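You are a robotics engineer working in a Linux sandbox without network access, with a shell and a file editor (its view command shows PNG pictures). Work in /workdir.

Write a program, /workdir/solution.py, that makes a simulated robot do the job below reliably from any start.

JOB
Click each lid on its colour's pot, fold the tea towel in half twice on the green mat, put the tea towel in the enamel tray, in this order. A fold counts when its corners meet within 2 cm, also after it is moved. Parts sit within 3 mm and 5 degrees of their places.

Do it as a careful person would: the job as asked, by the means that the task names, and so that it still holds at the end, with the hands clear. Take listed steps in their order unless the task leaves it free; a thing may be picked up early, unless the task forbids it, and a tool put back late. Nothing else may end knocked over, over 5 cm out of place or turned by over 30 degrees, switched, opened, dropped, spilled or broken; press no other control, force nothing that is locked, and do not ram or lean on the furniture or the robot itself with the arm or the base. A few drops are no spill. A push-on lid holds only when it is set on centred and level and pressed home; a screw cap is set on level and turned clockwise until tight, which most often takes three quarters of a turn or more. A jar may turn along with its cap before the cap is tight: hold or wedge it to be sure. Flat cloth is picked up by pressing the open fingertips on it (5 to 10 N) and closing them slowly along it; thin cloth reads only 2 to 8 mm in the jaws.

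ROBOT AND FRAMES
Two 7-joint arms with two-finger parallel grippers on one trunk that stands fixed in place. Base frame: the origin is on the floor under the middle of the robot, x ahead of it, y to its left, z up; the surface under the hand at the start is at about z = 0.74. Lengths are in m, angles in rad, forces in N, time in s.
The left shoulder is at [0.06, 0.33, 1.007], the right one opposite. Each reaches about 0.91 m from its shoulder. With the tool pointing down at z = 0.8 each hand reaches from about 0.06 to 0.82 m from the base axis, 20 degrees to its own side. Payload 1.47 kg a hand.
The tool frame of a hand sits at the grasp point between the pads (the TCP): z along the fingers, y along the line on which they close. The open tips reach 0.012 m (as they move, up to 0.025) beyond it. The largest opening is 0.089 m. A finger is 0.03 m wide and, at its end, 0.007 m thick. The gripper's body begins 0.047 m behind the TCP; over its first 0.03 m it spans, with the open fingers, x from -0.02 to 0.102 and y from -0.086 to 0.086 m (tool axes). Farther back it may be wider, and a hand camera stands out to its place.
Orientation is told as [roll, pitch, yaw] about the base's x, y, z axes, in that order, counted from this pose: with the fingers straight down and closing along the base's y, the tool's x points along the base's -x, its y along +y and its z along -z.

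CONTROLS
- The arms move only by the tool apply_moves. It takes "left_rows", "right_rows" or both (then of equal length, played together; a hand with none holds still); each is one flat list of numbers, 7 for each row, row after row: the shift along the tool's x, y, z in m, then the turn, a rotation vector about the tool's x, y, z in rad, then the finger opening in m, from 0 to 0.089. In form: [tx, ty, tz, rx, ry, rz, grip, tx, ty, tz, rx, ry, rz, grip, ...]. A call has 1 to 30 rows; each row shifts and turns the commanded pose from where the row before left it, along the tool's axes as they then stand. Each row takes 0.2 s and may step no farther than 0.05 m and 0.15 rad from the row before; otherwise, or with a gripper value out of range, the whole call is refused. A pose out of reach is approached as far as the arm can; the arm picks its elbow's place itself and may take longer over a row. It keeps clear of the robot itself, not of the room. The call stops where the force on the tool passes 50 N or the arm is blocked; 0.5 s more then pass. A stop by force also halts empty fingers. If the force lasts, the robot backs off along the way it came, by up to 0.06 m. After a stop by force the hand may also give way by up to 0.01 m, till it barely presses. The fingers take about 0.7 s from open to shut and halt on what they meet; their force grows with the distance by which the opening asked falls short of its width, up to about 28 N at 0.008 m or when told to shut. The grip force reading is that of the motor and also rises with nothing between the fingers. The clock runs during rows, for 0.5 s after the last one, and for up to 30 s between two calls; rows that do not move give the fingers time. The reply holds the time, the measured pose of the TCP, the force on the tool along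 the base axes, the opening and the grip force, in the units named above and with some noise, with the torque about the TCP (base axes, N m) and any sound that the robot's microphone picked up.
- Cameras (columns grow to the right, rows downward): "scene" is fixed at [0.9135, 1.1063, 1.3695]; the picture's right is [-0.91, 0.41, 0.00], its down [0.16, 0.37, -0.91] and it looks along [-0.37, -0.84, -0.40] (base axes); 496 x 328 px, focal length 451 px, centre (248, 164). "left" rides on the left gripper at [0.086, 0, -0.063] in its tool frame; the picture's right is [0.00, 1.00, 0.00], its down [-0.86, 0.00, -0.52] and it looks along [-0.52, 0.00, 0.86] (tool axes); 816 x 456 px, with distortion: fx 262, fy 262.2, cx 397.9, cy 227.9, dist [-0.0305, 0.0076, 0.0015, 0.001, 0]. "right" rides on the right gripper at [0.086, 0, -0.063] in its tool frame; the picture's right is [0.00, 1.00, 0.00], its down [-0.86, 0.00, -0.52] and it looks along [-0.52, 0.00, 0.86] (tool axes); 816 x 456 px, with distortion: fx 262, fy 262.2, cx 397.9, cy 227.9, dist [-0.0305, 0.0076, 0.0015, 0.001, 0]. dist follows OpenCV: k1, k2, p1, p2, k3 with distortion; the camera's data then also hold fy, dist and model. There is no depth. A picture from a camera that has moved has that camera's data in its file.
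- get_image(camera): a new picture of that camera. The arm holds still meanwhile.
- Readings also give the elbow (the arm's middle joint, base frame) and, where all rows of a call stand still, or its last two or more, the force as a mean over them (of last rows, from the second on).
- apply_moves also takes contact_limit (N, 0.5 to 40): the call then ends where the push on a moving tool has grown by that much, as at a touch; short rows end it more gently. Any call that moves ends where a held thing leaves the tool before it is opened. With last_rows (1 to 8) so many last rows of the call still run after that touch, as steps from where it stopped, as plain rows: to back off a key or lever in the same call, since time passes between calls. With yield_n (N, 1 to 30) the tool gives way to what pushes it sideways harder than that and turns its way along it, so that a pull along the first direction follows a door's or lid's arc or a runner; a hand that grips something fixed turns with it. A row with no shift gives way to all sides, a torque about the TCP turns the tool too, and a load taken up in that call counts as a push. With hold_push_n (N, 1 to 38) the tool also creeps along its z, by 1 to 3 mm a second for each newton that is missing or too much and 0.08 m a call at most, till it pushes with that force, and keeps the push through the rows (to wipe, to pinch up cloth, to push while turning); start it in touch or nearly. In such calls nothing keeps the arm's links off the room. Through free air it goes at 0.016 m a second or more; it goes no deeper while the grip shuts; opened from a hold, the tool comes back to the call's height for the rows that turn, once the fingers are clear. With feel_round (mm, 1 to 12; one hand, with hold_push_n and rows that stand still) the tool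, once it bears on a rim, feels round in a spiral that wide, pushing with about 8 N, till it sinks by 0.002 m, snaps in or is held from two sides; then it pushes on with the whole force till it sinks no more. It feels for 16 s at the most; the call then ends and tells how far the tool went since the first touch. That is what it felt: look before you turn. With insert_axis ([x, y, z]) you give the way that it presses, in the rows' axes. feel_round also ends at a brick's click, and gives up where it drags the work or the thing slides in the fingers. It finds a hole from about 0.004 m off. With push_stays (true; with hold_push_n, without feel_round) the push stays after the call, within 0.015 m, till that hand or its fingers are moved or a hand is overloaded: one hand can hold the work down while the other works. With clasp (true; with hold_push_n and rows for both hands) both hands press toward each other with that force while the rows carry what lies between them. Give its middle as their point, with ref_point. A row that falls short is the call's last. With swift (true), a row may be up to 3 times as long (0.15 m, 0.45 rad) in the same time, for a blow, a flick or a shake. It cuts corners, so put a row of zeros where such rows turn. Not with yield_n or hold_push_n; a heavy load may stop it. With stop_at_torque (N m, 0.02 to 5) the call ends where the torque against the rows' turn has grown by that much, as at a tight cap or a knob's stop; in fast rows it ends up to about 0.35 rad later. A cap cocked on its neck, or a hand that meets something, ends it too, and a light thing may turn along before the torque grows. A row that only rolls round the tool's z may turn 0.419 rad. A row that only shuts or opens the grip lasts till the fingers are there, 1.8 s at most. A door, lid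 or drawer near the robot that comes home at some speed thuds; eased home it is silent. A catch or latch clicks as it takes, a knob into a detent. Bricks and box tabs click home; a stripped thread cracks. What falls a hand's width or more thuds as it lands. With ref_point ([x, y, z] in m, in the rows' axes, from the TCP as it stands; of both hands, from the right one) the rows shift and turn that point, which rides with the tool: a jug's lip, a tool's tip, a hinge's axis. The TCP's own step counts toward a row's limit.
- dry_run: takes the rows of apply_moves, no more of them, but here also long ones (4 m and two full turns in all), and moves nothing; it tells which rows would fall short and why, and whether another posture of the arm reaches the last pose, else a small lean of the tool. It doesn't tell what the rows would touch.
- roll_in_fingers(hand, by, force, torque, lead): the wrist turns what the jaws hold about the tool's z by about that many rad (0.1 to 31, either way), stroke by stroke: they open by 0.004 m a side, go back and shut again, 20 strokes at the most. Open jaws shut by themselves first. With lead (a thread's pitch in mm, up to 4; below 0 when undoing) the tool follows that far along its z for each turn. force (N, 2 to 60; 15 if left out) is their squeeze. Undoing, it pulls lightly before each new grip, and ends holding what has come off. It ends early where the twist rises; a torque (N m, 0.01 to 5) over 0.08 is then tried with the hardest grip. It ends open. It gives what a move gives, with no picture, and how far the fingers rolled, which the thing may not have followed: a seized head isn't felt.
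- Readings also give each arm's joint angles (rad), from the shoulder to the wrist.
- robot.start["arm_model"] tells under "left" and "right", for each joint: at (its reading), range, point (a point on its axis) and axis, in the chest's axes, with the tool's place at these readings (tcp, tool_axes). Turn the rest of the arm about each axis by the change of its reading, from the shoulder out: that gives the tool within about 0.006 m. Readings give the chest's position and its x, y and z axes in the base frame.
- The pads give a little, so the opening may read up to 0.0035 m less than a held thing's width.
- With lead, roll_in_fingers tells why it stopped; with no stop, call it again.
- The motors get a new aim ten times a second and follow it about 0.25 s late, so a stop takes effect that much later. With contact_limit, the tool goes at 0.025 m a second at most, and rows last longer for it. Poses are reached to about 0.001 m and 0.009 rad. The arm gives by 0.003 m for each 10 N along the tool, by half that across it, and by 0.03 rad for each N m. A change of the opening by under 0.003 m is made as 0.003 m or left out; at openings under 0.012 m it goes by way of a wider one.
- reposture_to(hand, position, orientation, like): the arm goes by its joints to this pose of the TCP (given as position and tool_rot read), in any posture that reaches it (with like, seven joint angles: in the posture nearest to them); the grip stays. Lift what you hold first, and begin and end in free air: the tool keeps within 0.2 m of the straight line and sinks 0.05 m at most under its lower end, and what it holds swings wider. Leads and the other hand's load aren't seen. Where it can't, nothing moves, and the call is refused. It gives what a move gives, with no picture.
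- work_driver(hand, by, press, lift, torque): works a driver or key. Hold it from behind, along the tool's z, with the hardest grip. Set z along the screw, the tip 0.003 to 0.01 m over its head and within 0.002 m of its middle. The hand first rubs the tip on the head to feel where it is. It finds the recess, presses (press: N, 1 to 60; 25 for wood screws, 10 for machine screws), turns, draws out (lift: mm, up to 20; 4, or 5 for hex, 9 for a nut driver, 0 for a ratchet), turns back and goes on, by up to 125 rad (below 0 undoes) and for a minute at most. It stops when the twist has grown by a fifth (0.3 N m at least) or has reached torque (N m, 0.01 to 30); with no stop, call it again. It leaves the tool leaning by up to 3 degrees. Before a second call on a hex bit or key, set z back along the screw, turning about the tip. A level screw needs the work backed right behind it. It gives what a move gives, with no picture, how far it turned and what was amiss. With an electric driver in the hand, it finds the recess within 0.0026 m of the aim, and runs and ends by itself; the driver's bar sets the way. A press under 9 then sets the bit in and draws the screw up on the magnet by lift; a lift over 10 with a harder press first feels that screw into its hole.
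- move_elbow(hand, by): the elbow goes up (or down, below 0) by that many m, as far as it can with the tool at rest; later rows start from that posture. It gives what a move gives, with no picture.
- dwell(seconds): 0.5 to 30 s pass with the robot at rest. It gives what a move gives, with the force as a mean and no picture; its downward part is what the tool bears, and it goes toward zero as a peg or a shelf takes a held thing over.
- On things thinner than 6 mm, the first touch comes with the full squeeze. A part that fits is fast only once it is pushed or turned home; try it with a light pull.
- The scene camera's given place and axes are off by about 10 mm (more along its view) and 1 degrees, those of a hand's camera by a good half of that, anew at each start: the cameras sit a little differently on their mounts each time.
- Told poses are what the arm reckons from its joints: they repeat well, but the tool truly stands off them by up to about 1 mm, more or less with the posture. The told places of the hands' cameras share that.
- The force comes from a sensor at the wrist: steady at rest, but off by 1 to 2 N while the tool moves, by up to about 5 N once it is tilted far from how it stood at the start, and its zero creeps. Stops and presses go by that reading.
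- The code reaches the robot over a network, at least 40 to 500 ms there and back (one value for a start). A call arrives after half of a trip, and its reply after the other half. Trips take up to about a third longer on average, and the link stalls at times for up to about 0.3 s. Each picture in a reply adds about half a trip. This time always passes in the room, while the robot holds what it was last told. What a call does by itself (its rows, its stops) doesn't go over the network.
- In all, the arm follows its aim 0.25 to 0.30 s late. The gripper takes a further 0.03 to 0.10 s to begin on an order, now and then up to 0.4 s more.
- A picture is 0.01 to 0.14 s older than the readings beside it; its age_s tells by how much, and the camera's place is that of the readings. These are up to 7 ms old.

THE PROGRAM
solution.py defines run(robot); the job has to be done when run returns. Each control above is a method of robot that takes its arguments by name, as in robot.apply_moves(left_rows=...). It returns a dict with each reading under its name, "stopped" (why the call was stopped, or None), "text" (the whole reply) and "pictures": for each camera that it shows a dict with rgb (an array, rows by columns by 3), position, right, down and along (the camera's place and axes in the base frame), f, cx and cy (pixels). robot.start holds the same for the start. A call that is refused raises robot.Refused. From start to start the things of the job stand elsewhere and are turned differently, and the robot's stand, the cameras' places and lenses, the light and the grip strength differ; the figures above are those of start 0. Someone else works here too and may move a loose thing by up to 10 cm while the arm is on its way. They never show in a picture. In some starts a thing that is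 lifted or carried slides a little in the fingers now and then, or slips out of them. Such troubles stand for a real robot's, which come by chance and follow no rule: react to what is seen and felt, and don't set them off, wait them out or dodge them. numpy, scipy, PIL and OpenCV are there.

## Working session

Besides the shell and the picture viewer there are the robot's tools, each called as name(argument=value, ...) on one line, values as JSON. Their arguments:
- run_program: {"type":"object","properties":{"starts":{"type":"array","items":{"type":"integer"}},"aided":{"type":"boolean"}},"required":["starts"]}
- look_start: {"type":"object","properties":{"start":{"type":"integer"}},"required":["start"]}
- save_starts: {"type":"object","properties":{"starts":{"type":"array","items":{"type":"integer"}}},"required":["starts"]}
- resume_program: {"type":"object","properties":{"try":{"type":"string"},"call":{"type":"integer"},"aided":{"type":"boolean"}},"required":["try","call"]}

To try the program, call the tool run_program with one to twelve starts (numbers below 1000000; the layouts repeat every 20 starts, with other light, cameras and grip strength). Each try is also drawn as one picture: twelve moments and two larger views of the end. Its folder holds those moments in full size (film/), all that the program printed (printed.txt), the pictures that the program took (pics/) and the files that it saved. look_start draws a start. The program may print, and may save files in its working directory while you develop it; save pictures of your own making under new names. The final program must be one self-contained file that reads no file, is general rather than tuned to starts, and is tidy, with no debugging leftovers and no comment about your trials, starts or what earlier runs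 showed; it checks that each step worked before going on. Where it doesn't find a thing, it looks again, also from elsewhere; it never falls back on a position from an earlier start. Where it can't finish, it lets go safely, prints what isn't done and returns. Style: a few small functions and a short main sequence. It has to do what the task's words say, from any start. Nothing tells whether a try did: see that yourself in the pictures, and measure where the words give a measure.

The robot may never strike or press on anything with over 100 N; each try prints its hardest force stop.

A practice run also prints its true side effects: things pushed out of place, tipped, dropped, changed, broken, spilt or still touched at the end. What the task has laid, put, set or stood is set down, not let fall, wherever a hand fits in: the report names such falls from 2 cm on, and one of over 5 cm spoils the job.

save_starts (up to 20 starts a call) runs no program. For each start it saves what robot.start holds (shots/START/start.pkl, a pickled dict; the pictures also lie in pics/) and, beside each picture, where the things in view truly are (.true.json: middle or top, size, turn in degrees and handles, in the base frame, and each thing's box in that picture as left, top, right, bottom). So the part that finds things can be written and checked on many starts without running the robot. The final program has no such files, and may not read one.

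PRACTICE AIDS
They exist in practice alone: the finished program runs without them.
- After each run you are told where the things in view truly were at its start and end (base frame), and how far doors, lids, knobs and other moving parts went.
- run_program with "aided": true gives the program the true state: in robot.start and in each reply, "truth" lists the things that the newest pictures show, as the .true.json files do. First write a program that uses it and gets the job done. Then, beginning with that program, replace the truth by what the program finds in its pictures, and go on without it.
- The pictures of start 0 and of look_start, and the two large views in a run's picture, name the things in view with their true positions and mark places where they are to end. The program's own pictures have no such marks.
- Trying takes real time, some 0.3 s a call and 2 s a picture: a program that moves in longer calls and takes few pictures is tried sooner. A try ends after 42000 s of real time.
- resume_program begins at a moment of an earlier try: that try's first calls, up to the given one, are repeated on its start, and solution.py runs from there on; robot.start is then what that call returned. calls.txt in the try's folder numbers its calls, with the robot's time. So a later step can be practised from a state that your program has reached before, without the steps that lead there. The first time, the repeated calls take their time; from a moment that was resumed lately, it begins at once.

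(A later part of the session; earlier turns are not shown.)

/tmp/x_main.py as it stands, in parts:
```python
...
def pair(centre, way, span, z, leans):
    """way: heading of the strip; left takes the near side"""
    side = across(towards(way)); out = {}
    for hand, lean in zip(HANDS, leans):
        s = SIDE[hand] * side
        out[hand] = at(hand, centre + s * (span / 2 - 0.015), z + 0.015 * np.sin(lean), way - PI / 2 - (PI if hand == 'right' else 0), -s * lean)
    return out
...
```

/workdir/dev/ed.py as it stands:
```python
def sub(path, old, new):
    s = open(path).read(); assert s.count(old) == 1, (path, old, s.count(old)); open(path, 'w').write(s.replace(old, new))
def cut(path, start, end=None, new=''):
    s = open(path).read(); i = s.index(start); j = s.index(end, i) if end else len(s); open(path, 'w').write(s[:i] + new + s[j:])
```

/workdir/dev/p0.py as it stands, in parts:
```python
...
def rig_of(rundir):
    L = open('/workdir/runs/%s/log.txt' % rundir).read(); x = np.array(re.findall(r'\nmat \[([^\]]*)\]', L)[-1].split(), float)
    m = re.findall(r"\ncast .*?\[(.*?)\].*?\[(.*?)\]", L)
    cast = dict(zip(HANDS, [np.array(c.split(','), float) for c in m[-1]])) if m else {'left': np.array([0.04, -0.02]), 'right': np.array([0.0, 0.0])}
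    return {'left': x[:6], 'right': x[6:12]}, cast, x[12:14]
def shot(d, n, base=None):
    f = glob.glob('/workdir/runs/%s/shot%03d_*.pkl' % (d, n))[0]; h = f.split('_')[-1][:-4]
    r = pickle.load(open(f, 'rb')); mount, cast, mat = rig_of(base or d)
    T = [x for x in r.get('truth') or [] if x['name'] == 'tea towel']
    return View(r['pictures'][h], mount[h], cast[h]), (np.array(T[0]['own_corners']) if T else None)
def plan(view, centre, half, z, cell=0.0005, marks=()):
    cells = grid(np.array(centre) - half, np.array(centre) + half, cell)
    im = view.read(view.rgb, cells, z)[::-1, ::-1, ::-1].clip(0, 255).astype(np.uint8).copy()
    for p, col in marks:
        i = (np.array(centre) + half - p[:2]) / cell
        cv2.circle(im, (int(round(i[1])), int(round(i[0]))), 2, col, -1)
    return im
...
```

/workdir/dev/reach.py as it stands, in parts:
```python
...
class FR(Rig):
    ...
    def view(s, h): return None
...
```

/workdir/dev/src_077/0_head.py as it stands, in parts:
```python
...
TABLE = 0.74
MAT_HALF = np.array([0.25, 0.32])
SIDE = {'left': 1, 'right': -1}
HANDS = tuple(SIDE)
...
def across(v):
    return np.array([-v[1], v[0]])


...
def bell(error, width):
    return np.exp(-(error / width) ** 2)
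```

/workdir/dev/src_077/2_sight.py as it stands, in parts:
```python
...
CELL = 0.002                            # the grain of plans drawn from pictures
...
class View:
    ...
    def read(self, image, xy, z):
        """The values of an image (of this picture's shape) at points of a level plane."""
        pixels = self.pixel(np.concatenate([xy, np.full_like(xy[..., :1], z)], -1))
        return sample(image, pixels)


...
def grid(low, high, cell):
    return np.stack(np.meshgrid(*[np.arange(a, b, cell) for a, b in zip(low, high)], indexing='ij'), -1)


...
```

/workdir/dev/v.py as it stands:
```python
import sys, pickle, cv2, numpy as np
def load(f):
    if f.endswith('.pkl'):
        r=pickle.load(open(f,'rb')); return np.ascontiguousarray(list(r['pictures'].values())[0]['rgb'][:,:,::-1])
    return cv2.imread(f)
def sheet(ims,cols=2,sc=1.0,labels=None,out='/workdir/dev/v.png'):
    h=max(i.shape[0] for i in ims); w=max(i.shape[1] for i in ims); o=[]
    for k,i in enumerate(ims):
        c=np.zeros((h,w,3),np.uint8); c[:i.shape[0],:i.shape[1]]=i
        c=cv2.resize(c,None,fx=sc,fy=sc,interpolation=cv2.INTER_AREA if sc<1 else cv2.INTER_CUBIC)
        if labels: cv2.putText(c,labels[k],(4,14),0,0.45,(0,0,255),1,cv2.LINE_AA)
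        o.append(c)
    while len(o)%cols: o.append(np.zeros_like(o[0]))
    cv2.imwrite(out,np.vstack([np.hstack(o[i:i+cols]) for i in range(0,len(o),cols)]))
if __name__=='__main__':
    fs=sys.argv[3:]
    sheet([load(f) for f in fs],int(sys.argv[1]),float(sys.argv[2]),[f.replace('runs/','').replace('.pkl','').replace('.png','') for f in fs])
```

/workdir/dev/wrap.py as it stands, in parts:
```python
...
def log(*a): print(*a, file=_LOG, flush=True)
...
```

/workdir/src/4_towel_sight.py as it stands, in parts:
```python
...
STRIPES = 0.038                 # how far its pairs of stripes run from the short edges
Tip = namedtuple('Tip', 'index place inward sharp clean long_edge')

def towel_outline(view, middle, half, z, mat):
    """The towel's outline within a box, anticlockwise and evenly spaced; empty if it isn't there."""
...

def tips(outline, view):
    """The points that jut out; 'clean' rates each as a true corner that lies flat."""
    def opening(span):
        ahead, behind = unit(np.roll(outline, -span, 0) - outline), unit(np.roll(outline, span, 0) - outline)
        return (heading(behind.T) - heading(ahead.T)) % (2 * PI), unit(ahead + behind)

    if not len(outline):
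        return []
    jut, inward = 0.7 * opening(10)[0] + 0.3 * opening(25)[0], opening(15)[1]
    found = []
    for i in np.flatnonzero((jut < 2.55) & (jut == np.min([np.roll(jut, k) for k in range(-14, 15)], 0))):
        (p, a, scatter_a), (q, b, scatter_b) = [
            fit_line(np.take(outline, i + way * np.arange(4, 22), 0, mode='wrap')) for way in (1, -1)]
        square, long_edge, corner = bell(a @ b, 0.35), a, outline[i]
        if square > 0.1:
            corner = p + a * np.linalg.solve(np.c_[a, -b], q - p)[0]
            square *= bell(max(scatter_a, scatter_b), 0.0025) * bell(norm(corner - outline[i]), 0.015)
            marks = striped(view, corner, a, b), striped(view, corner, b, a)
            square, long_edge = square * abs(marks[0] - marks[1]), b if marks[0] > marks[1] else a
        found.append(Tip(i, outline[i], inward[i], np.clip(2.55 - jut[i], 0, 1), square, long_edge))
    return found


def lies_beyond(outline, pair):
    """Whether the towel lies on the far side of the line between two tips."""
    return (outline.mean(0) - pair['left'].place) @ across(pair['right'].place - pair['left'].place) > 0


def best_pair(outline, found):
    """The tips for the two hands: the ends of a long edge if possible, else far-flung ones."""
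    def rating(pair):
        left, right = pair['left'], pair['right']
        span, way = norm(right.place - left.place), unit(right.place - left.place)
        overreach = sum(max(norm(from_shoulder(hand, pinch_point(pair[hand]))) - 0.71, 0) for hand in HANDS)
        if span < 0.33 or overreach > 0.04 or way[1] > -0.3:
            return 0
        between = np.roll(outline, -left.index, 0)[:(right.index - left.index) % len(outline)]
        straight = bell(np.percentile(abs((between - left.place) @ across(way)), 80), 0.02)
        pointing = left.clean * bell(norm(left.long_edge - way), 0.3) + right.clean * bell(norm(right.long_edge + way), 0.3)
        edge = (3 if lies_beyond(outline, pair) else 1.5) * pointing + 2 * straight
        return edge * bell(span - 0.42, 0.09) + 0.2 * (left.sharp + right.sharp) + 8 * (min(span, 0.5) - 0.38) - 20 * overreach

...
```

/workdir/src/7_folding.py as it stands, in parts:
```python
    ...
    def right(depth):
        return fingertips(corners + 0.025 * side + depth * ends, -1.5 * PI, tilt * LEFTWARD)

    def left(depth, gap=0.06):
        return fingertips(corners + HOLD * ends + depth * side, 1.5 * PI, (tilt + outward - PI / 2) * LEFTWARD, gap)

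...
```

View /workdir/dev/v.png

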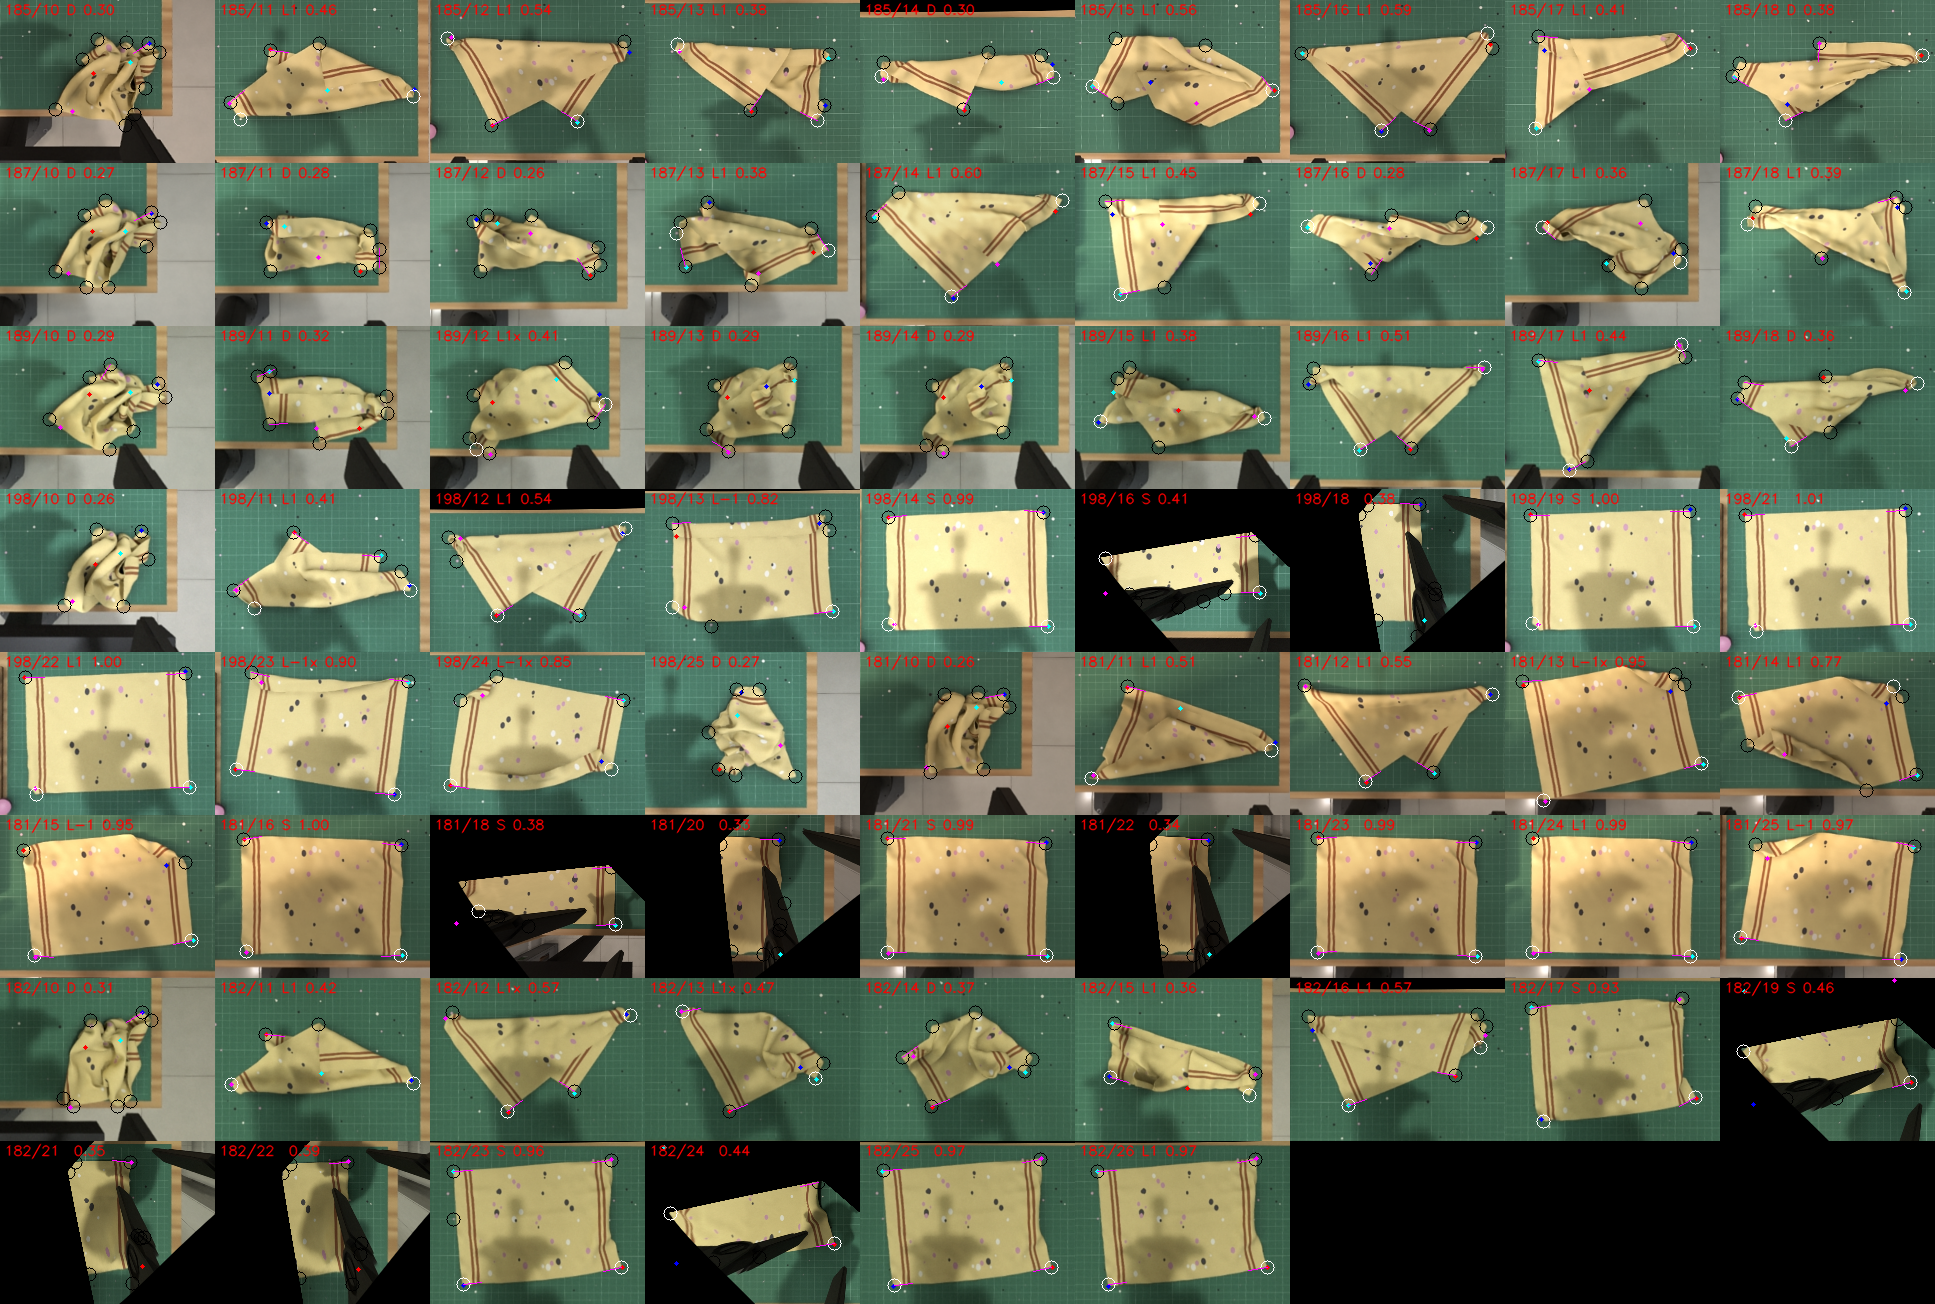

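```bash
cd /workdir; cat dev/p0.py; cat > dev/diag.py <<'EOF'
"""collect diagonal-folded states followed by a lay_out, with the outcome"""
import sys,glob,os
exec(open('/workdir/dev/p0.py').read())
def states(d):
    L=open('/workdir/runs/%s/log.txt'%d).read().split('\n'); out=[]; on=False; last=None
    for l in L:
        if l.startswith('> spread'): on=True
        if l.startswith(('< spread','L FLAT','UNFIN','! MISHAP spread')): on=False
        if not on: continue
        m=re.search(r'shot(\d+)_right (\[\[.*\]\]) open (\S+)',l)
        if m: out.append(dict(d=d,n=int(m.group(1)),C=np.array(eval(m.group(2))),open=float(m.group(3)),pick=None,ok=None))
        elif out and l.startswith('> pinch_tips') and 'left' in l and 'right' in l:
            p=re.findall(r'(left|right): \(\d+, (\[[^\]]*\])',l); out[-1]['pick']={h:np.array(eval(x)) for h,x in p}
        elif out and l.startswith('< lay_out'): out[-1]['ok']='True' in l
    return out
def cases():
    R=[]
    for f in sorted(glob.glob('/workdir/runs/0[6-9]*/log.txt')+glob.glob('/workdir/runs/1*/log.txt')):
        S=states(f.split('/')[-2])
        for a,b in zip(S,S[1:]):
            C=a['C']; dg=[norm(C[0]-C[2]),norm(C[1]-C[3])]
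            if a['pick'] and a['ok'] and max(dg)>0.47 and min(dg)<0.25 and 0.45<a['open']<0.7:
                a['after']=b['open']; a['ids']=[int(np.argmin(norm(C[:,:2]-a['pick'][h],axis=1))) for h in HANDS]; R.append(a)
    return R
if __name__=='__main__':
    for a in cases(): print(a['d'],a['n'],a['open'],a['ids'],'->',a['after'])
EOF
python3 dev/diag.py
```

```text
exec(open('/workdir/dev/l0.py').read())
import re
from v import sheet
def rig_of(rundir):
    L = open('/workdir/runs/%s/log.txt' % rundir).read(); x = np.array(re.findall(r'\nmat \[([^\]]*)\]', L)[-1].split(), float)
    m = re.findall(r"\ncast .*?\[(.*?)\].*?\[(.*?)\]", L)
    cast = dict(zip(HANDS, [np.array(c.split(','), float) for c in m[-1]])) if m else {'left': np.array([0.04, -0.02]), 'right': np.array([0.0, 0.0])}
    return {'left': x[:6], 'right': x[6:12]}, cast, x[12:14]
def shot(d, n, base=None):
    f = glob.glob('/workdir/runs/%s/shot%03d_*.pkl' % (d, n))[0]; h = f.split('_')[-1][:-4]
    r = pickle.load(open(f, 'rb')); mount, cast, mat = rig_of(base or d)
    T = [x for x in r.get('truth') or [] if x['name'] == 'tea towel']
    return View(r['pictures'][h], mount[h], cast[h]), (np.array(T[0]['own_corners']) if T else None)
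def plan(view, centre, half, z, cell=0.0005, marks=()):
    cells = grid(np.array(centre) - half, np.array(centre) + half, cell)
    im = view.read(view.rgb, cells, z)[::-1, ::-1, ::-1].clip(0, 255).astype(np.uint8).copy()
    for p, col in marks:
        i = (np.array(centre) + half - p[:2]) / cell
        cv2.circle(im, (int(round(i[1])), int(round(i[0]))), 2, col, -1)
    return im
COL = [(0, 0, 255), (255, 0, 0), (255, 255, 0), (255, 0, 255)]   # c0 red, c1 blue, c2 cyan, c3 magenta
076_start140 28 0.55 [3, 1] -> 0.4
076_start141 38 0.63 [3, 1] -> 0.56
076_start141 39 0.56 [0, 1] -> 0.74
076_start143 39 0.56 [0, 1] -> 0.83
076_start145 35 0.47 [0, 2] -> 0.6
076_start145 36 0.6 [3, 2] -> 0.42
076_start146 36 0.58 [3, 2] -> 0.82
076_start146 52 0.51 [2, 0] -> 0.6
076_start146 53 0.6 [2, 0] -> 0.6
076_start146 56 0.53 [1, 0] -> 0.82
076_start148 34 0.48 [0, 1] -> 0.8
076_start149 39 0.48 [0, 2] -> 0.52
076_start149 40 0.52 [0, 2] -> 0.54
076_start151 49 0.55 [0, 1] -> 0.85
076_start154 32 0.47 [3, 1] -> 0.55
077_start160 12 0.64 [0, 1] -> 0.83
077_start161 11 0.52 [0, 1] -> 0.63
077_start162 12 0.63 [0, 1] -> 0.76
077_start163 12 0.55 [0, 1] -> 0.85
077_start167 15 0.62 [1, 3] -> 0.61
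077_start174 11 0.47 [3, 1] -> 0.55
077_start178 11 0.46 [0, 1] -> 0.62
083_start180 11 0.51 [0, 1] -> 0.65
083_start181 11 0.49 [3, 1] -> 0.54
083_start181 12 0.54 [0, 1] -> 0.94
083_start185 12 0.54 [3, 2] -> 0.37
083_start185 15 0.56 [2, 0] -> 0.59
083_start185 16 0.59 [1, 0] -> 0.41
083_start187 14 0.59 [1, 0] -> 0.46
083_start189 16 0.5 [2, 3] -> 0.44
083_start191 11 0.58 [0, 1] -> 0.63
083_start194 12 0.54 [0, 1] -> 0.73
```

```bash
cd /workdir; sed -i "s/max(dg)>0.47 and min(dg)<0.25 and 0.45<a\['open'\]<0.7/max(dg)>0.42 and min(dg)<0.3 and 0.45<a['open']<0.7/; s#runs/0\[6-9\]\*/log#runs/0*/log#" dev/diag.py; cat > /tmp/t.py <<'EOF'
exec(open('/workdir/dev/diag.py').read().split("if __name__")[0])
R=[a for a in cases() if sorted(a['ids']) in([0,1],[2,3])]
print(len(R)); ims=[];labs=[]
for a in R:
    v,C=shot(a['d'],a['n']); mat=rig_of(a['d'])[2]; o=towel_outline(v,mat,MAT_HALF+0.1,TABLE+0.003,mat); c=(o.max(0)+o.min(0))/2
    half=np.array([0.17,0.28]); cell=0.0015
    im=plan(v,c,half,TABLE+0.003,cell).astype(np.float32); g=im[...,2]; hp=g-cv2.GaussianBlur(g,(0,0),4); im=(im+hp[...,None]*4).clip(0,255).astype(np.uint8)
    for p in a['pick'].values():
        i=(c+half-p)/cell; cv2.circle(im,(int(i[1]),int(i[0])),8,(255,0,0),2)
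    ims.append(im); labs.append('%s/%d %.2f->%.2f'%(a['d'].replace('_start','_'),a['n'],a['open'],a['after']))
sheet(ims,5,1.0,labs)
EOF
python3 /tmp/t.py
```

```text
39
```

View /workdir/dev/v.png

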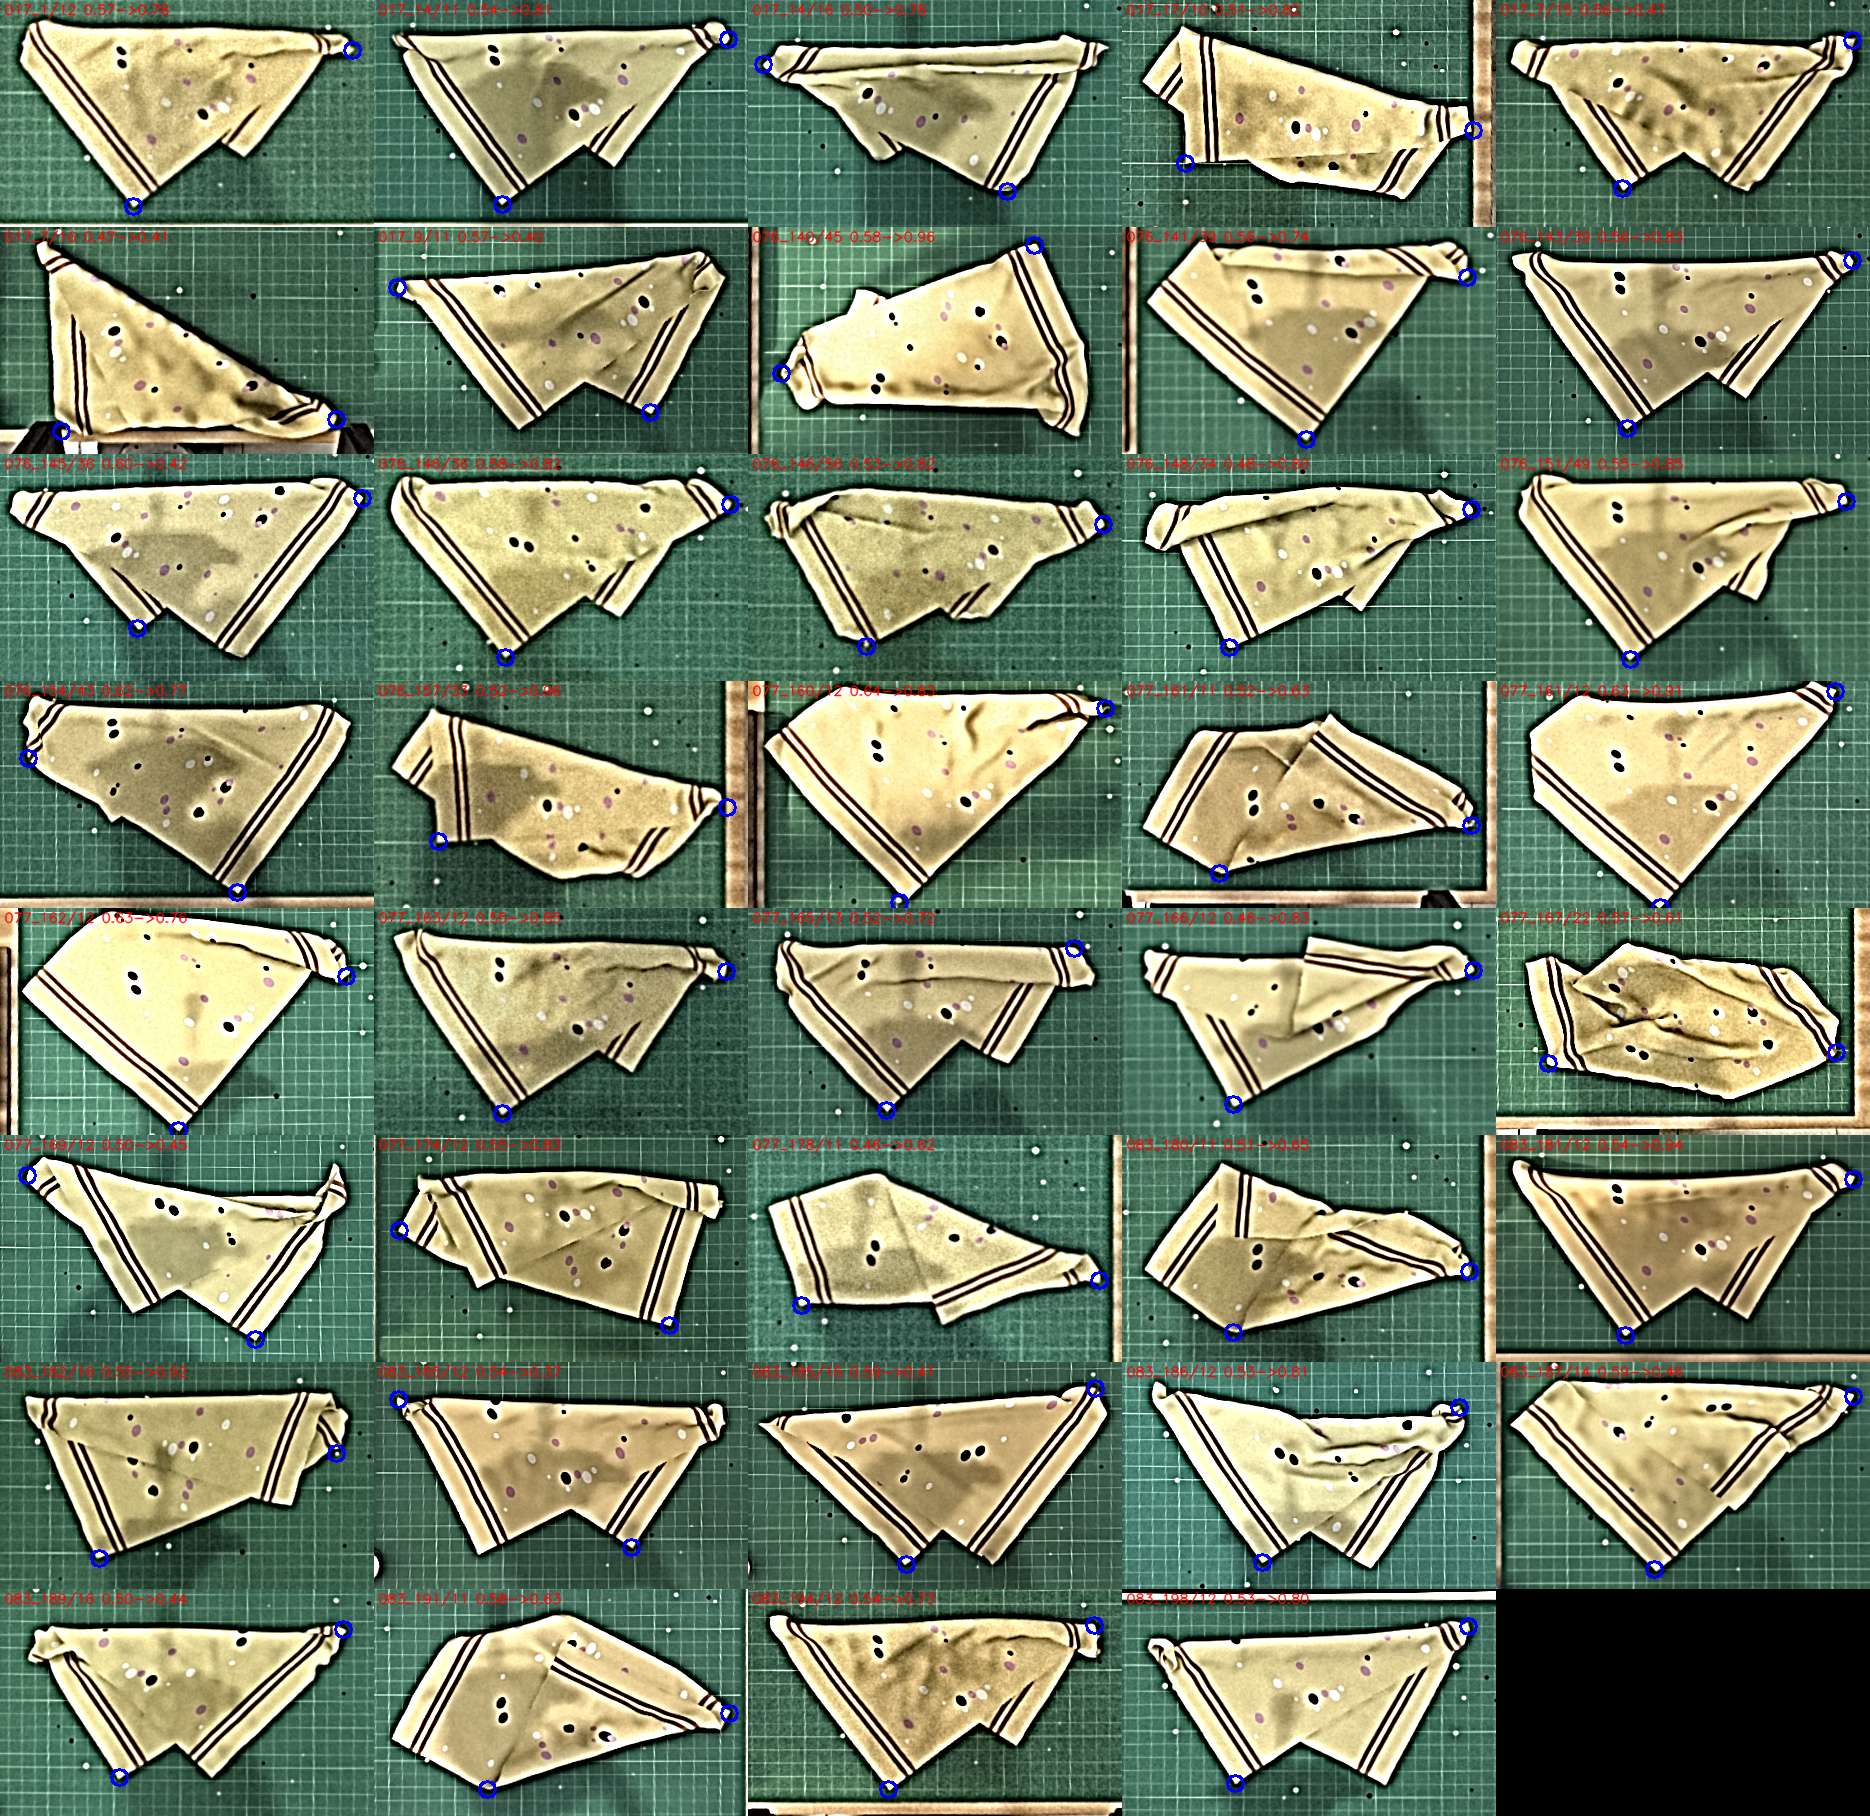

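```bash
cd /workdir; cat > /tmp/t.py <<'EOF'
import re,glob,collections
rows=[]
for f in sorted(glob.glob('runs/07[6-9]*/log.txt')+glob.glob('runs/08*/log.txt')):
    L=[l for l in open(f).read().split('\n') if l.startswith('  #') and 't=' in l]
    for i,l in enumerate(L[:-1]):
        if "'hold_push_n': 7" in l:
            dt=float(re.search(r't=(\S+)',l).group(1))-float(re.search(r't=(\S+)',L[i-1]).group(1))
            g={h:(float(a),float(b)) for h,a,b in re.findall(r'([lr]) \[[^\]]*\] \[[^\]]*\] F\[[^\]]*\] gap (\S+) (\S+)',l)}
            for h,(a,b) in g.items():
                for m in L[i+1:i+5]:
                    n={h:(float(a),float(b)) for h,a,b in re.findall(r'([lr]) \[[^\]]*\] \[[^\]]*\] F\[[^\]]*\] gap (\S+) (\S+)',m)}
                    if h in n: rows.append((f[5:17],l.split()[0],h,len(g),round(dt,1),a,b,n[h][0])); break
c=collections.Counter()
for r in rows:
    k=('empty' if r[5]<0.0004 else 'weak' if r[6]<12 else 'firm', 'lost' if r[7]<0.0004 or r[7]>0.02 else 'kept'); c[r[0][:3],r[3],k]+=1
for k in sorted(c): print(k,c[k])
for r in rows:
    if r[5]>0.0004 and (r[7]<0.0004): print(r)
EOF
python3 /tmp/t.py; grep -n -A3 "#103 " runs/083_start198/log.txt | cut -c1-420; sed -n '103,105p' runs/083_start198/calls.txt | cut -c1-1500
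```

```text
('076', 1, ('empty', 'lost')) 2
('076', 1, ('firm', 'kept')) 20
('076', 1, ('weak', 'kept')) 17
('076', 2, ('empty', 'lost')) 17
('076', 2, ('firm', 'kept')) 153
('076', 2, ('weak', 'kept')) 90
('076', 2, ('weak', 'lost')) 6
('077', 1, ('firm', 'kept')) 15
('077', 1, ('weak', 'kept')) 6
('077', 2, ('empty', 'lost')) 5
('077', 2, ('firm', 'kept')) 81
('077', 2, ('firm', 'lost')) 1
('077', 2, ('weak', 'kept')) 58
('077', 2, ('weak', 'lost')) 3
('083', 1, ('firm', 'kept')) 20
('083', 1, ('weak', 'kept')) 13
('083', 1, ('weak', 'lost')) 2
('083', 2, ('empty', 'lost')) 11
('083', 2, ('firm', 'kept')) 71
('083', 2, ('firm', 'lost')) 2
('083', 2, ('weak', 'kept')) 35
('083', 2, ('weak', 'lost')) 3
('076_start140', '#228', 'l', 2, 9.2, 0.0067, 4.1, 0.0)
('076_start140', '#468', 'l', 2, 9.1, 0.006, 3.3, 0.0)
('076_start146', '#260', 'r', 2, 8.2, 0.0047, 2.4, 0.0)
('076_start149', '#174', 'r', 2, 9.3, 0.0044, 3.2, 0.0)
('076_start154', '#320', 'r', 2, 9.2, 0.0049, 2.6, 0.0)
('077_start166', '#98', 'r', 2, 9.3, 0.0076, 4.8, 0.0)
('077_start167', '#77', 'l', 2, 4.0, 0.0015, 27.8, 0.0003)
('077_start167', '#115', 'r', 2, 9.2, 0.0045, 4.3, 0.0)
('077_start169', '#153', 'r', 2, 8.5, 0.0043, 2.7, 0.0)
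('083_start181', '#51', 'r', 1, 9.3, 0.006, 4.4, 0.0)
('083_start182', '#38', 'l', 2, 9.1, 0.0019, 27.7, 0.0)
('083_start182', '#47', 'r', 2, 8.2, 0.0078, 6.8, 0.0)
('083_start189', '#37', 'l', 2, 9.1, 0.0067, 3.4, 0.0)
('083_start189', '#46', 'r', 1, 9.3, 0.0064, 3.0, 0.0)
('083_start198', '#103', 'l', 2, 9.3, 0.0066, 2.5, 0.0)
('083_start198', '#112', 'l', 2, 9.1, 0.0012, 24.7, 0.0)
169:  #103 t=213.9 real 47 l [0.4286, 0.1349, 0.7667] [0.0, -0.0, -2.5] F[-0.3, -2.5, 6.8] gap 0.0066 2.5 r [0.3664, -0.2535, 0.7656] [-0.01, 0.0, 2.23] F[2.5, 4.8, 5.6] gap 0.0023 27.7 {'hold_push_n': 7}  D[237, 280, 400, 376, 505, 422] Z[0, 2, 12, 2] C[[427,141,740],[368,-255,742],[641,-317,752],[650,59,742]]
170-< pinch_tips True
171-> lay_out 0.2830, 0.0100, -1
172-  #104 t=215.1 real 6 l [0.4282, 0.1365, 0.8282] [-0.0, 0.0, -2.49] F[0.5, 0.4, 0.2] gap 0.0000 17.1 r [0.3641, -0.255, 0.8272] [0.01, -0.0, 2.23] F[0.4, 0.3, -0.5] gap 0.0023 28.2  stopped in row 3 (left hand): the held thing left the tool; the commanded pose is now the measured one D[255, 276, 399, 382, 523, 412] Z[1, 63, 11, 2] C[[401,136,741],[365,-257,803],[624,-337,751],[640,45,742]]
103 213.9 s apply_moves
104 215.1 s apply_moves
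105 216.8 s apply_moves
```

```bash
cd /workdir; cat > /tmp/t.py <<'EOF'
exec(open('/workdir/dev/diag.py').read().split("if __name__")[0])
def uncovered(view, corner, short_edge, long_edge):
    spots = grid((0.01, -0.005), (0.25, 0.085), CELL)
    redness = view.read(view.tint[..., 0], corner + spots @ [short_edge, long_edge], TABLE + 0.004)
    marks = np.clip(redness - np.median(redness[:40]) - 0.06, 0, 0.1).sum(1)
    return np.clip(marks[-40:].mean() / max(marks[:40].mean(), 0.1), 0, 1)
R=[a for a in cases() if sorted(a['ids']) in([0,1],[2,3])]
for a in R:
    v,C=shot(a['d'],a['n']); mat=rig_of(a['d'])[2]; o=towel_outline(v,mat,MAT_HALF+0.1,TABLE+0.003,mat)
    s=''
    for t in tips(o,v):
        if t.clean>0.15:
            short=across(t.long_edge)*np.sign(across(t.long_edge)@t.inward)
            pk=min(norm(t.place-p) for p in a['pick'].values())<0.01
            s+='  %s clean %.2f unc %.2f'%('*' if pk else ' ',t.clean,uncovered(v,t.place,short,t.long_edge))
    print(a['d'],a['n'],a['after'],s)
EOF
python3 /tmp/t.py
```

```text
017_start1 12 0.78     clean 0.73 unc 0.31  * clean 0.92 unc 0.89
017_start14 11 0.81   * clean 0.94 unc 0.72    clean 0.94 unc 0.22  * clean 0.18 unc 0.01
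017_start14 16 0.78   * clean 0.71 unc 0.00    clean 0.32 unc 0.08
017_start17 10 0.82     clean 0.17 unc 0.00  * clean 0.68 unc 0.00    clean 0.89 unc 0.16  * clean 0.91 unc 0.15
017_start7 15 0.47   * clean 0.50 unc 0.00    clean 0.42 unc 0.40    clean 0.49 unc 0.00  * clean 0.73 unc 0.34    clean 0.23 unc 0.30
017_start7 16 0.41     clean 0.34 unc 0.36
017_start9 11 0.4     clean 0.81 unc 0.87  * clean 0.84 unc 0.33
076_start140 45 0.96   * clean 0.77 unc 0.74    clean 0.23 unc 0.09
076_start141 39 0.74   * clean 0.94 unc 0.95  * clean 0.20 unc 0.15    clean 0.85 unc 1.00
076_start143 39 0.83   * clean 0.95 unc 0.82    clean 0.93 unc 0.40
076_start145 36 0.42     clean 0.57 unc 0.35  * clean 0.86 unc 1.00    clean 0.19 unc 0.00  * clean 0.90 unc 0.60
076_start146 36 0.82   * clean 0.67 unc 0.59    clean 0.75 unc 0.24
076_start146 56 0.82   * clean 0.87 unc 0.33
076_start148 34 0.8     clean 0.21 unc 0.00    clean 0.35 unc 1.00  * clean 0.91 unc 0.36
076_start151 49 0.85   * clean 0.74 unc 0.85    clean 0.88 unc 0.19
076_start154 43 0.77   * clean 0.88 unc 0.94    clean 0.40 unc 1.00    clean 0.66 unc 0.01
076_start157 33 0.96     clean 0.84 unc 0.06  * clean 0.87 unc 0.15
077_start160 12 0.83   * clean 0.36 unc 0.79    clean 0.60 unc 1.00
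077_start161 11 0.63   * clean 0.17 unc 0.04    clean 0.86 unc 0.30
077_start161 12 0.91   * clean 0.87 unc 0.68
077_start162 12 0.76   * clean 0.95 unc 0.66    clean 0.83 unc 1.00
077_start163 12 0.85     clean 0.95 unc 0.36    clean 0.44 unc 0.24  * clean 0.96 unc 0.78
077_start165 13 0.72   * clean 0.97 unc 0.92    clean 0.77 unc 0.16    clean 0.20 unc 0.75    clean 0.23 unc 0.13
077_start166 12 0.83   * clean 0.91 unc 0.35
077_start167 22 0.61     clean 0.52 unc 0.11  * clean 0.24 unc 0.00
077_start169 12 0.45   * clean 0.84 unc 0.45  * clean 0.56 unc 0.00    clean 0.83 unc 0.80
077_start174 12 0.83   * clean 0.94 unc 0.43    clean 0.34 unc 0.56  * clean 0.86 unc 0.00    clean 0.38 unc 0.00
077_start178 11 0.62     clean 0.89 unc 0.00  * clean 0.66 unc 0.00    clean 0.41 unc 0.15
083_start180 11 0.65     clean 0.82 unc 0.61
083_start181 12 0.94     clean 0.95 unc 0.37  * clean 0.97 unc 0.90
083_start182 16 0.92   * clean 0.84 unc 0.55    clean 0.87 unc 0.16
083_start185 12 0.37     clean 0.94 unc 0.73  * clean 0.98 unc 0.50
083_start185 16 0.41   * clean 0.92 unc 0.46    clean 0.59 unc 0.76
083_start186 12 0.81     clean 0.78 unc 0.28  * clean 0.91 unc 0.87
083_start187 14 0.46   * clean 0.82 unc 0.91  * clean 0.28 unc 0.00    clean 0.89 unc 1.00
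083_start189 16 0.44     clean 0.94 unc 0.75  * clean 0.30 unc 0.00  * clean 0.93 unc 0.32
083_start191 11 0.63   * clean 0.15 unc 0.00    clean 0.87 unc 0.34
083_start194 12 0.73   * clean 0.90 unc 0.68    clean 0.88 unc 0.35    clean 0.18 unc 0.00  * clean 0.72 unc 0.00
083_start198 12 0.8     clean 0.94 unc 0.47  * clean 0.95 unc 0.58
```

```bash
cd /workdir; cat > /tmp/e.py <<'EOF'
import sys; sys.path.insert(0,'dev')
from ed import *
p='src/4_towel_sight.py'
sub(p,"'index place inward sharp clean long_edge'","'index place inward sharp clean long_edge on_top'")
sub(p,'''def tips(outline, view):''','''def uncovered(view, corner, short_edge, long_edge):
    """0 to 1: how much of the stripes far from this corner shows, as no other flap lies on them."""
    spots = grid((0.01, -0.005), (0.27, 0.085), CELL)
    redness = view.read(view.tint[..., 0], corner + spots @ [short_edge, long_edge], TABLE + 0.004)
    marks = np.clip(redness - np.median(redness[:40]) - 0.05, 0, 0.1).sum(1)
    return np.clip(marks[-55:] / max(0.6 * marks[:40].mean(), 0.1), 0, 1).mean()


def tips(outline, view):''')
sub(p,'''        square, long_edge, corner = bell(a @ b, 0.35), a, outline[i]
''','''        square, corner = bell(a @ b, 0.35), outline[i]
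''')
sub(p,'''            square, long_edge = square * abs(marks[0] - marks[1]), b if marks[0] > marks[1] else a
        found.append(Tip(i, outline[i], inward[i], np.clip(2.55 - jut[i], 0, 1), square, long_edge))
''','''            square *= abs(marks[0] - marks[1])
            a, b = (b, a) if marks[0] > marks[1] else (a, b)
        found.append(Tip(i, outline[i], inward[i], np.clip(2.55 - jut[i], 0, 1), square, a, uncovered(view, corner, b, a)))
''')
sub(p,'''        pointing = left.clean * bell(norm(left.long_edge - way), 0.3) + right.clean * bell(norm(right.long_edge + way), 0.3)
        edge = (3 if lies_beyond(outline, pair) else 1.5) * pointing + 2 * straight
''','''        pointing = [tip.clean * bell(norm(tip.long_edge - SIDE[hand] * way), 0.3) for hand, tip in pair.items()]
        on_top = max(min(1, 3 * share) * tip.on_top ** 2 for share, tip in zip(pointing, pair.values()))
        edge = (3 if lies_beyond(outline, pair) else 1.5) * sum(pointing) + 2 * straight + 4 * on_top
''')
EOF
python3 /tmp/e.py; cat dev/l0.py; cat > /tmp/t.py <<'EOF'
exec(open('/workdir/dev/diag.py').read().split("if __name__")[0])
R=[a for a in cases() if sorted(a['ids']) in([0,1],[2,3])]
for a in R:
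    v,C=shot(a['d'],a['n']); mat=rig_of(a['d'])[2]; o=towel_outline(v,mat,MAT_HALF+0.1,TABLE+0.003,mat)
    s=''; f=tips(o,v); p=best_pair(o,f)
    for t in f:
        pk=min(norm(t.place-q) for q in a['pick'].values())<0.01; nw=p and any(t is q for q in p.values())
        if t.clean>0.45 or pk or nw: s+='  %s%s c %.2f u %.2f'%('*' if pk else ' ','N' if nw else ' ',t.clean,t.on_top)
    print(a['d'],a['n'],a['after'],'SAME' if p and all(norm(p[h].place-a['pick'][h])<0.02 for h in HANDS) else 'DIFF',s)
EOF
python3 /tmp/t.py
```

```text
import sys,glob,pickle,time,os; sys.path.insert(0,'/workdir/dev')
import numpy as np
for f in sorted(glob.glob('/workdir/src/[0-7]_*.py')): exec(compile(open(f).read(),f,'exec'))
np.set_printoptions(precision=2,suppress=True,linewidth=220,sign=' ')
class R0:
    def __init__(s,st): s.start=st
def load(d,n,ncal):
    s=int(d.split('start')[1]); st=pickle.load(open(f'/workdir/shots/{s}/start.pkl','rb'))
    rig=Rig(R0(st)); V=[(h,st['pictures'][h]) for h in HANDS]; TT=[]
    for f in sorted(glob.glob(f'/workdir/runs/{d}/shot*.pkl'))[:n]:
        r=pickle.load(open(f,'rb')); h=f.split('_')[-1][:-4]
        if h=='scene': continue
        V.append((h,r['pictures'][h])); TT+=r['truth']
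    cf=f'/tmp/cal_{d}_{ncal}.pkl'
    if os.path.exists(cf): rig.mount,rig.cast,rig.mat=pickle.load(open(cf,'rb'))
    else:
        calibrate(rig,[(h,View(p,np.zeros(6),0)) for h,p in V[:ncal+2]]); pickle.dump((rig.mount,rig.cast,rig.mat),open(cf,'wb'))
    V=[(h,View(p,rig.mount[h],rig.cast[h])) for h,p in V]
    mat=np.array([t for t in TT if t['name']=='green mat'][0]['top'])
    L={tuple(t['centre']):t['tilt'] for t in TT if t['name']=='pot lid'}
    L=dict(zip(('pink','black','green','red','white'),sorted(L.items(),key=lambda a:a[0][1])))
    P={c:mat[:2]+[-0.115,0.49+k*0.056] for c,k in zip(('pink','black','green','red','white'),(0,2,-1,-2,1))}
    return rig,V,mat,L,P
017_start1 12 0.78 SAME      c 0.73 u 0.21  *N c 0.01 u 0.17  *N c 0.92 u 1.00
017_start14 11 0.81 SAME   *N c 0.94 u 0.75     c 0.94 u 0.28  *N c 0.18 u 0.00
017_start14 16 0.78 SAME   *N c 0.08 u 0.25  *N c 0.71 u 0.00
017_start17 10 0.82 SAME   *N c 0.68 u 0.00     c 0.89 u 0.50  *N c 0.91 u 0.26
017_start7 15 0.47 DIFF   *  c 0.50 u 0.00   N c 0.49 u 0.00  *  c 0.73 u 0.38   N c 0.23 u 0.84
017_start7 16 0.41 SAME    N c 0.34 u 0.99  *N c 0.09 u 0.67
017_start9 11 0.4 DIFF    N c 0.81 u 0.94  *  c 0.84 u 0.33   N c 0.12 u 0.89  *  c 0.00 u 0.00
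076_start140 45 0.96 SAME   *N c 0.77 u 0.98  *N c 0.08 u 0.00
076_start141 39 0.74 SAME   *N c 0.94 u 1.00  *N c 0.20 u 0.12     c 0.85 u 1.00
076_start143 39 0.83 SAME   *N c 0.95 u 1.00     c 0.93 u 0.30  *N c 0.05 u 0.97
076_start145 36 0.42 DIFF    N c 0.57 u 1.00  *  c 0.86 u 1.00   N c 0.19 u 0.00  *  c 0.90 u 0.35
076_start146 36 0.82 SAME   *N c 0.67 u 0.90     c 0.75 u 0.30  *N c 0.13 u 0.29
076_start146 56 0.82 SAME   *N c 0.01 u 0.44  *N c 0.87 u 0.37
076_start148 34 0.8 SAME   *N c 0.02 u 0.18  *N c 0.91 u 0.34
076_start151 49 0.85 SAME   *N c 0.74 u 1.00     c 0.88 u 0.06  *N c 0.04 u 0.00
076_start154 43 0.77 SAME   *N c 0.88 u 1.00     c 0.66 u 0.49  *N c 0.07 u 0.00
076_start157 33 0.96 SAME   *N c 0.02 u 0.00     c 0.84 u 0.43  *N c 0.87 u 0.24
077_start160 12 0.83 SAME   *N c 0.36 u 0.89  *N c 0.07 u 0.27     c 0.60 u 1.00
077_start161 11 0.63 SAME   *N c 0.17 u 0.28     c 0.86 u 0.33  *N c 0.03 u 0.05
077_start161 12 0.91 SAME   *N c 0.00 u 0.00  *N c 0.87 u 1.00
077_start162 12 0.76 SAME   *N c 0.95 u 1.00  *N c 0.09 u 0.01     c 0.83 u 1.00
077_start163 12 0.85 SAME      c 0.95 u 0.25  *N c 0.01 u 0.21  *N c 0.96 u 1.00
077_start165 13 0.72 SAME   *N c 0.97 u 1.00     c 0.77 u 0.28  *N c 0.11 u 0.29
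077_start166 12 0.83 SAME   *N c 0.12 u 0.06  *N c 0.91 u 0.32
077_start167 22 0.61 DIFF   *  c 0.05 u 0.37   N c 0.04 u 0.33   N c 0.52 u 0.45  *  c 0.24 u 0.08
077_start169 12 0.45 SAME   *N c 0.84 u 0.54  *N c 0.56 u 0.00     c 0.83 u 0.73
077_start174 12 0.83 SAME   *N c 0.94 u 0.50  *N c 0.86 u 0.00
077_start178 11 0.62 SAME   *N c 0.09 u 0.00     c 0.89 u 0.06  *N c 0.66 u 0.02
083_start180 11 0.65 SAME   *N c 0.00 u 0.34     c 0.82 u 0.45  *N c 0.02 u 0.29
083_start181 12 0.94 SAME      c 0.95 u 0.27  *N c 0.03 u 0.00  *N c 0.97 u 1.00
083_start182 16 0.92 SAME   *N c 0.84 u 0.57     c 0.87 u 0.26  *N c 0.01 u 0.00
083_start185 12 0.37 DIFF    N c 0.94 u 0.75  *  c 0.98 u 0.32   N c 0.04 u 0.18  *  c 0.07 u 0.07
083_start185 16 0.41 DIFF   *  c 0.92 u 0.55   N c 0.59 u 1.00  *  c 0.00 u 0.00   N c 0.00 u 0.01
083_start186 12 0.81 SAME      c 0.78 u 0.47  *N c 0.00 u 0.00  *N c 0.91 u 1.00
083_start187 14 0.46 SAME   *N c 0.82 u 1.00  *N c 0.28 u 0.58     c 0.89 u 1.00
083_start189 16 0.44 SAME      c 0.94 u 0.99  *N c 0.30 u 0.00  *N c 0.93 u 0.39
083_start191 11 0.63 SAME   *N c 0.15 u 0.02     c 0.87 u 0.39  *N c 0.01 u 0.33
083_start194 12 0.73 SAME   *N c 0.90 u 0.94     c 0.88 u 0.27  *N c 0.72 u 0.00
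083_start198 12 0.8 SAME      c 0.94 u 0.47  *N c 0.00 u 0.87  *N c 0.95 u 0.64
```

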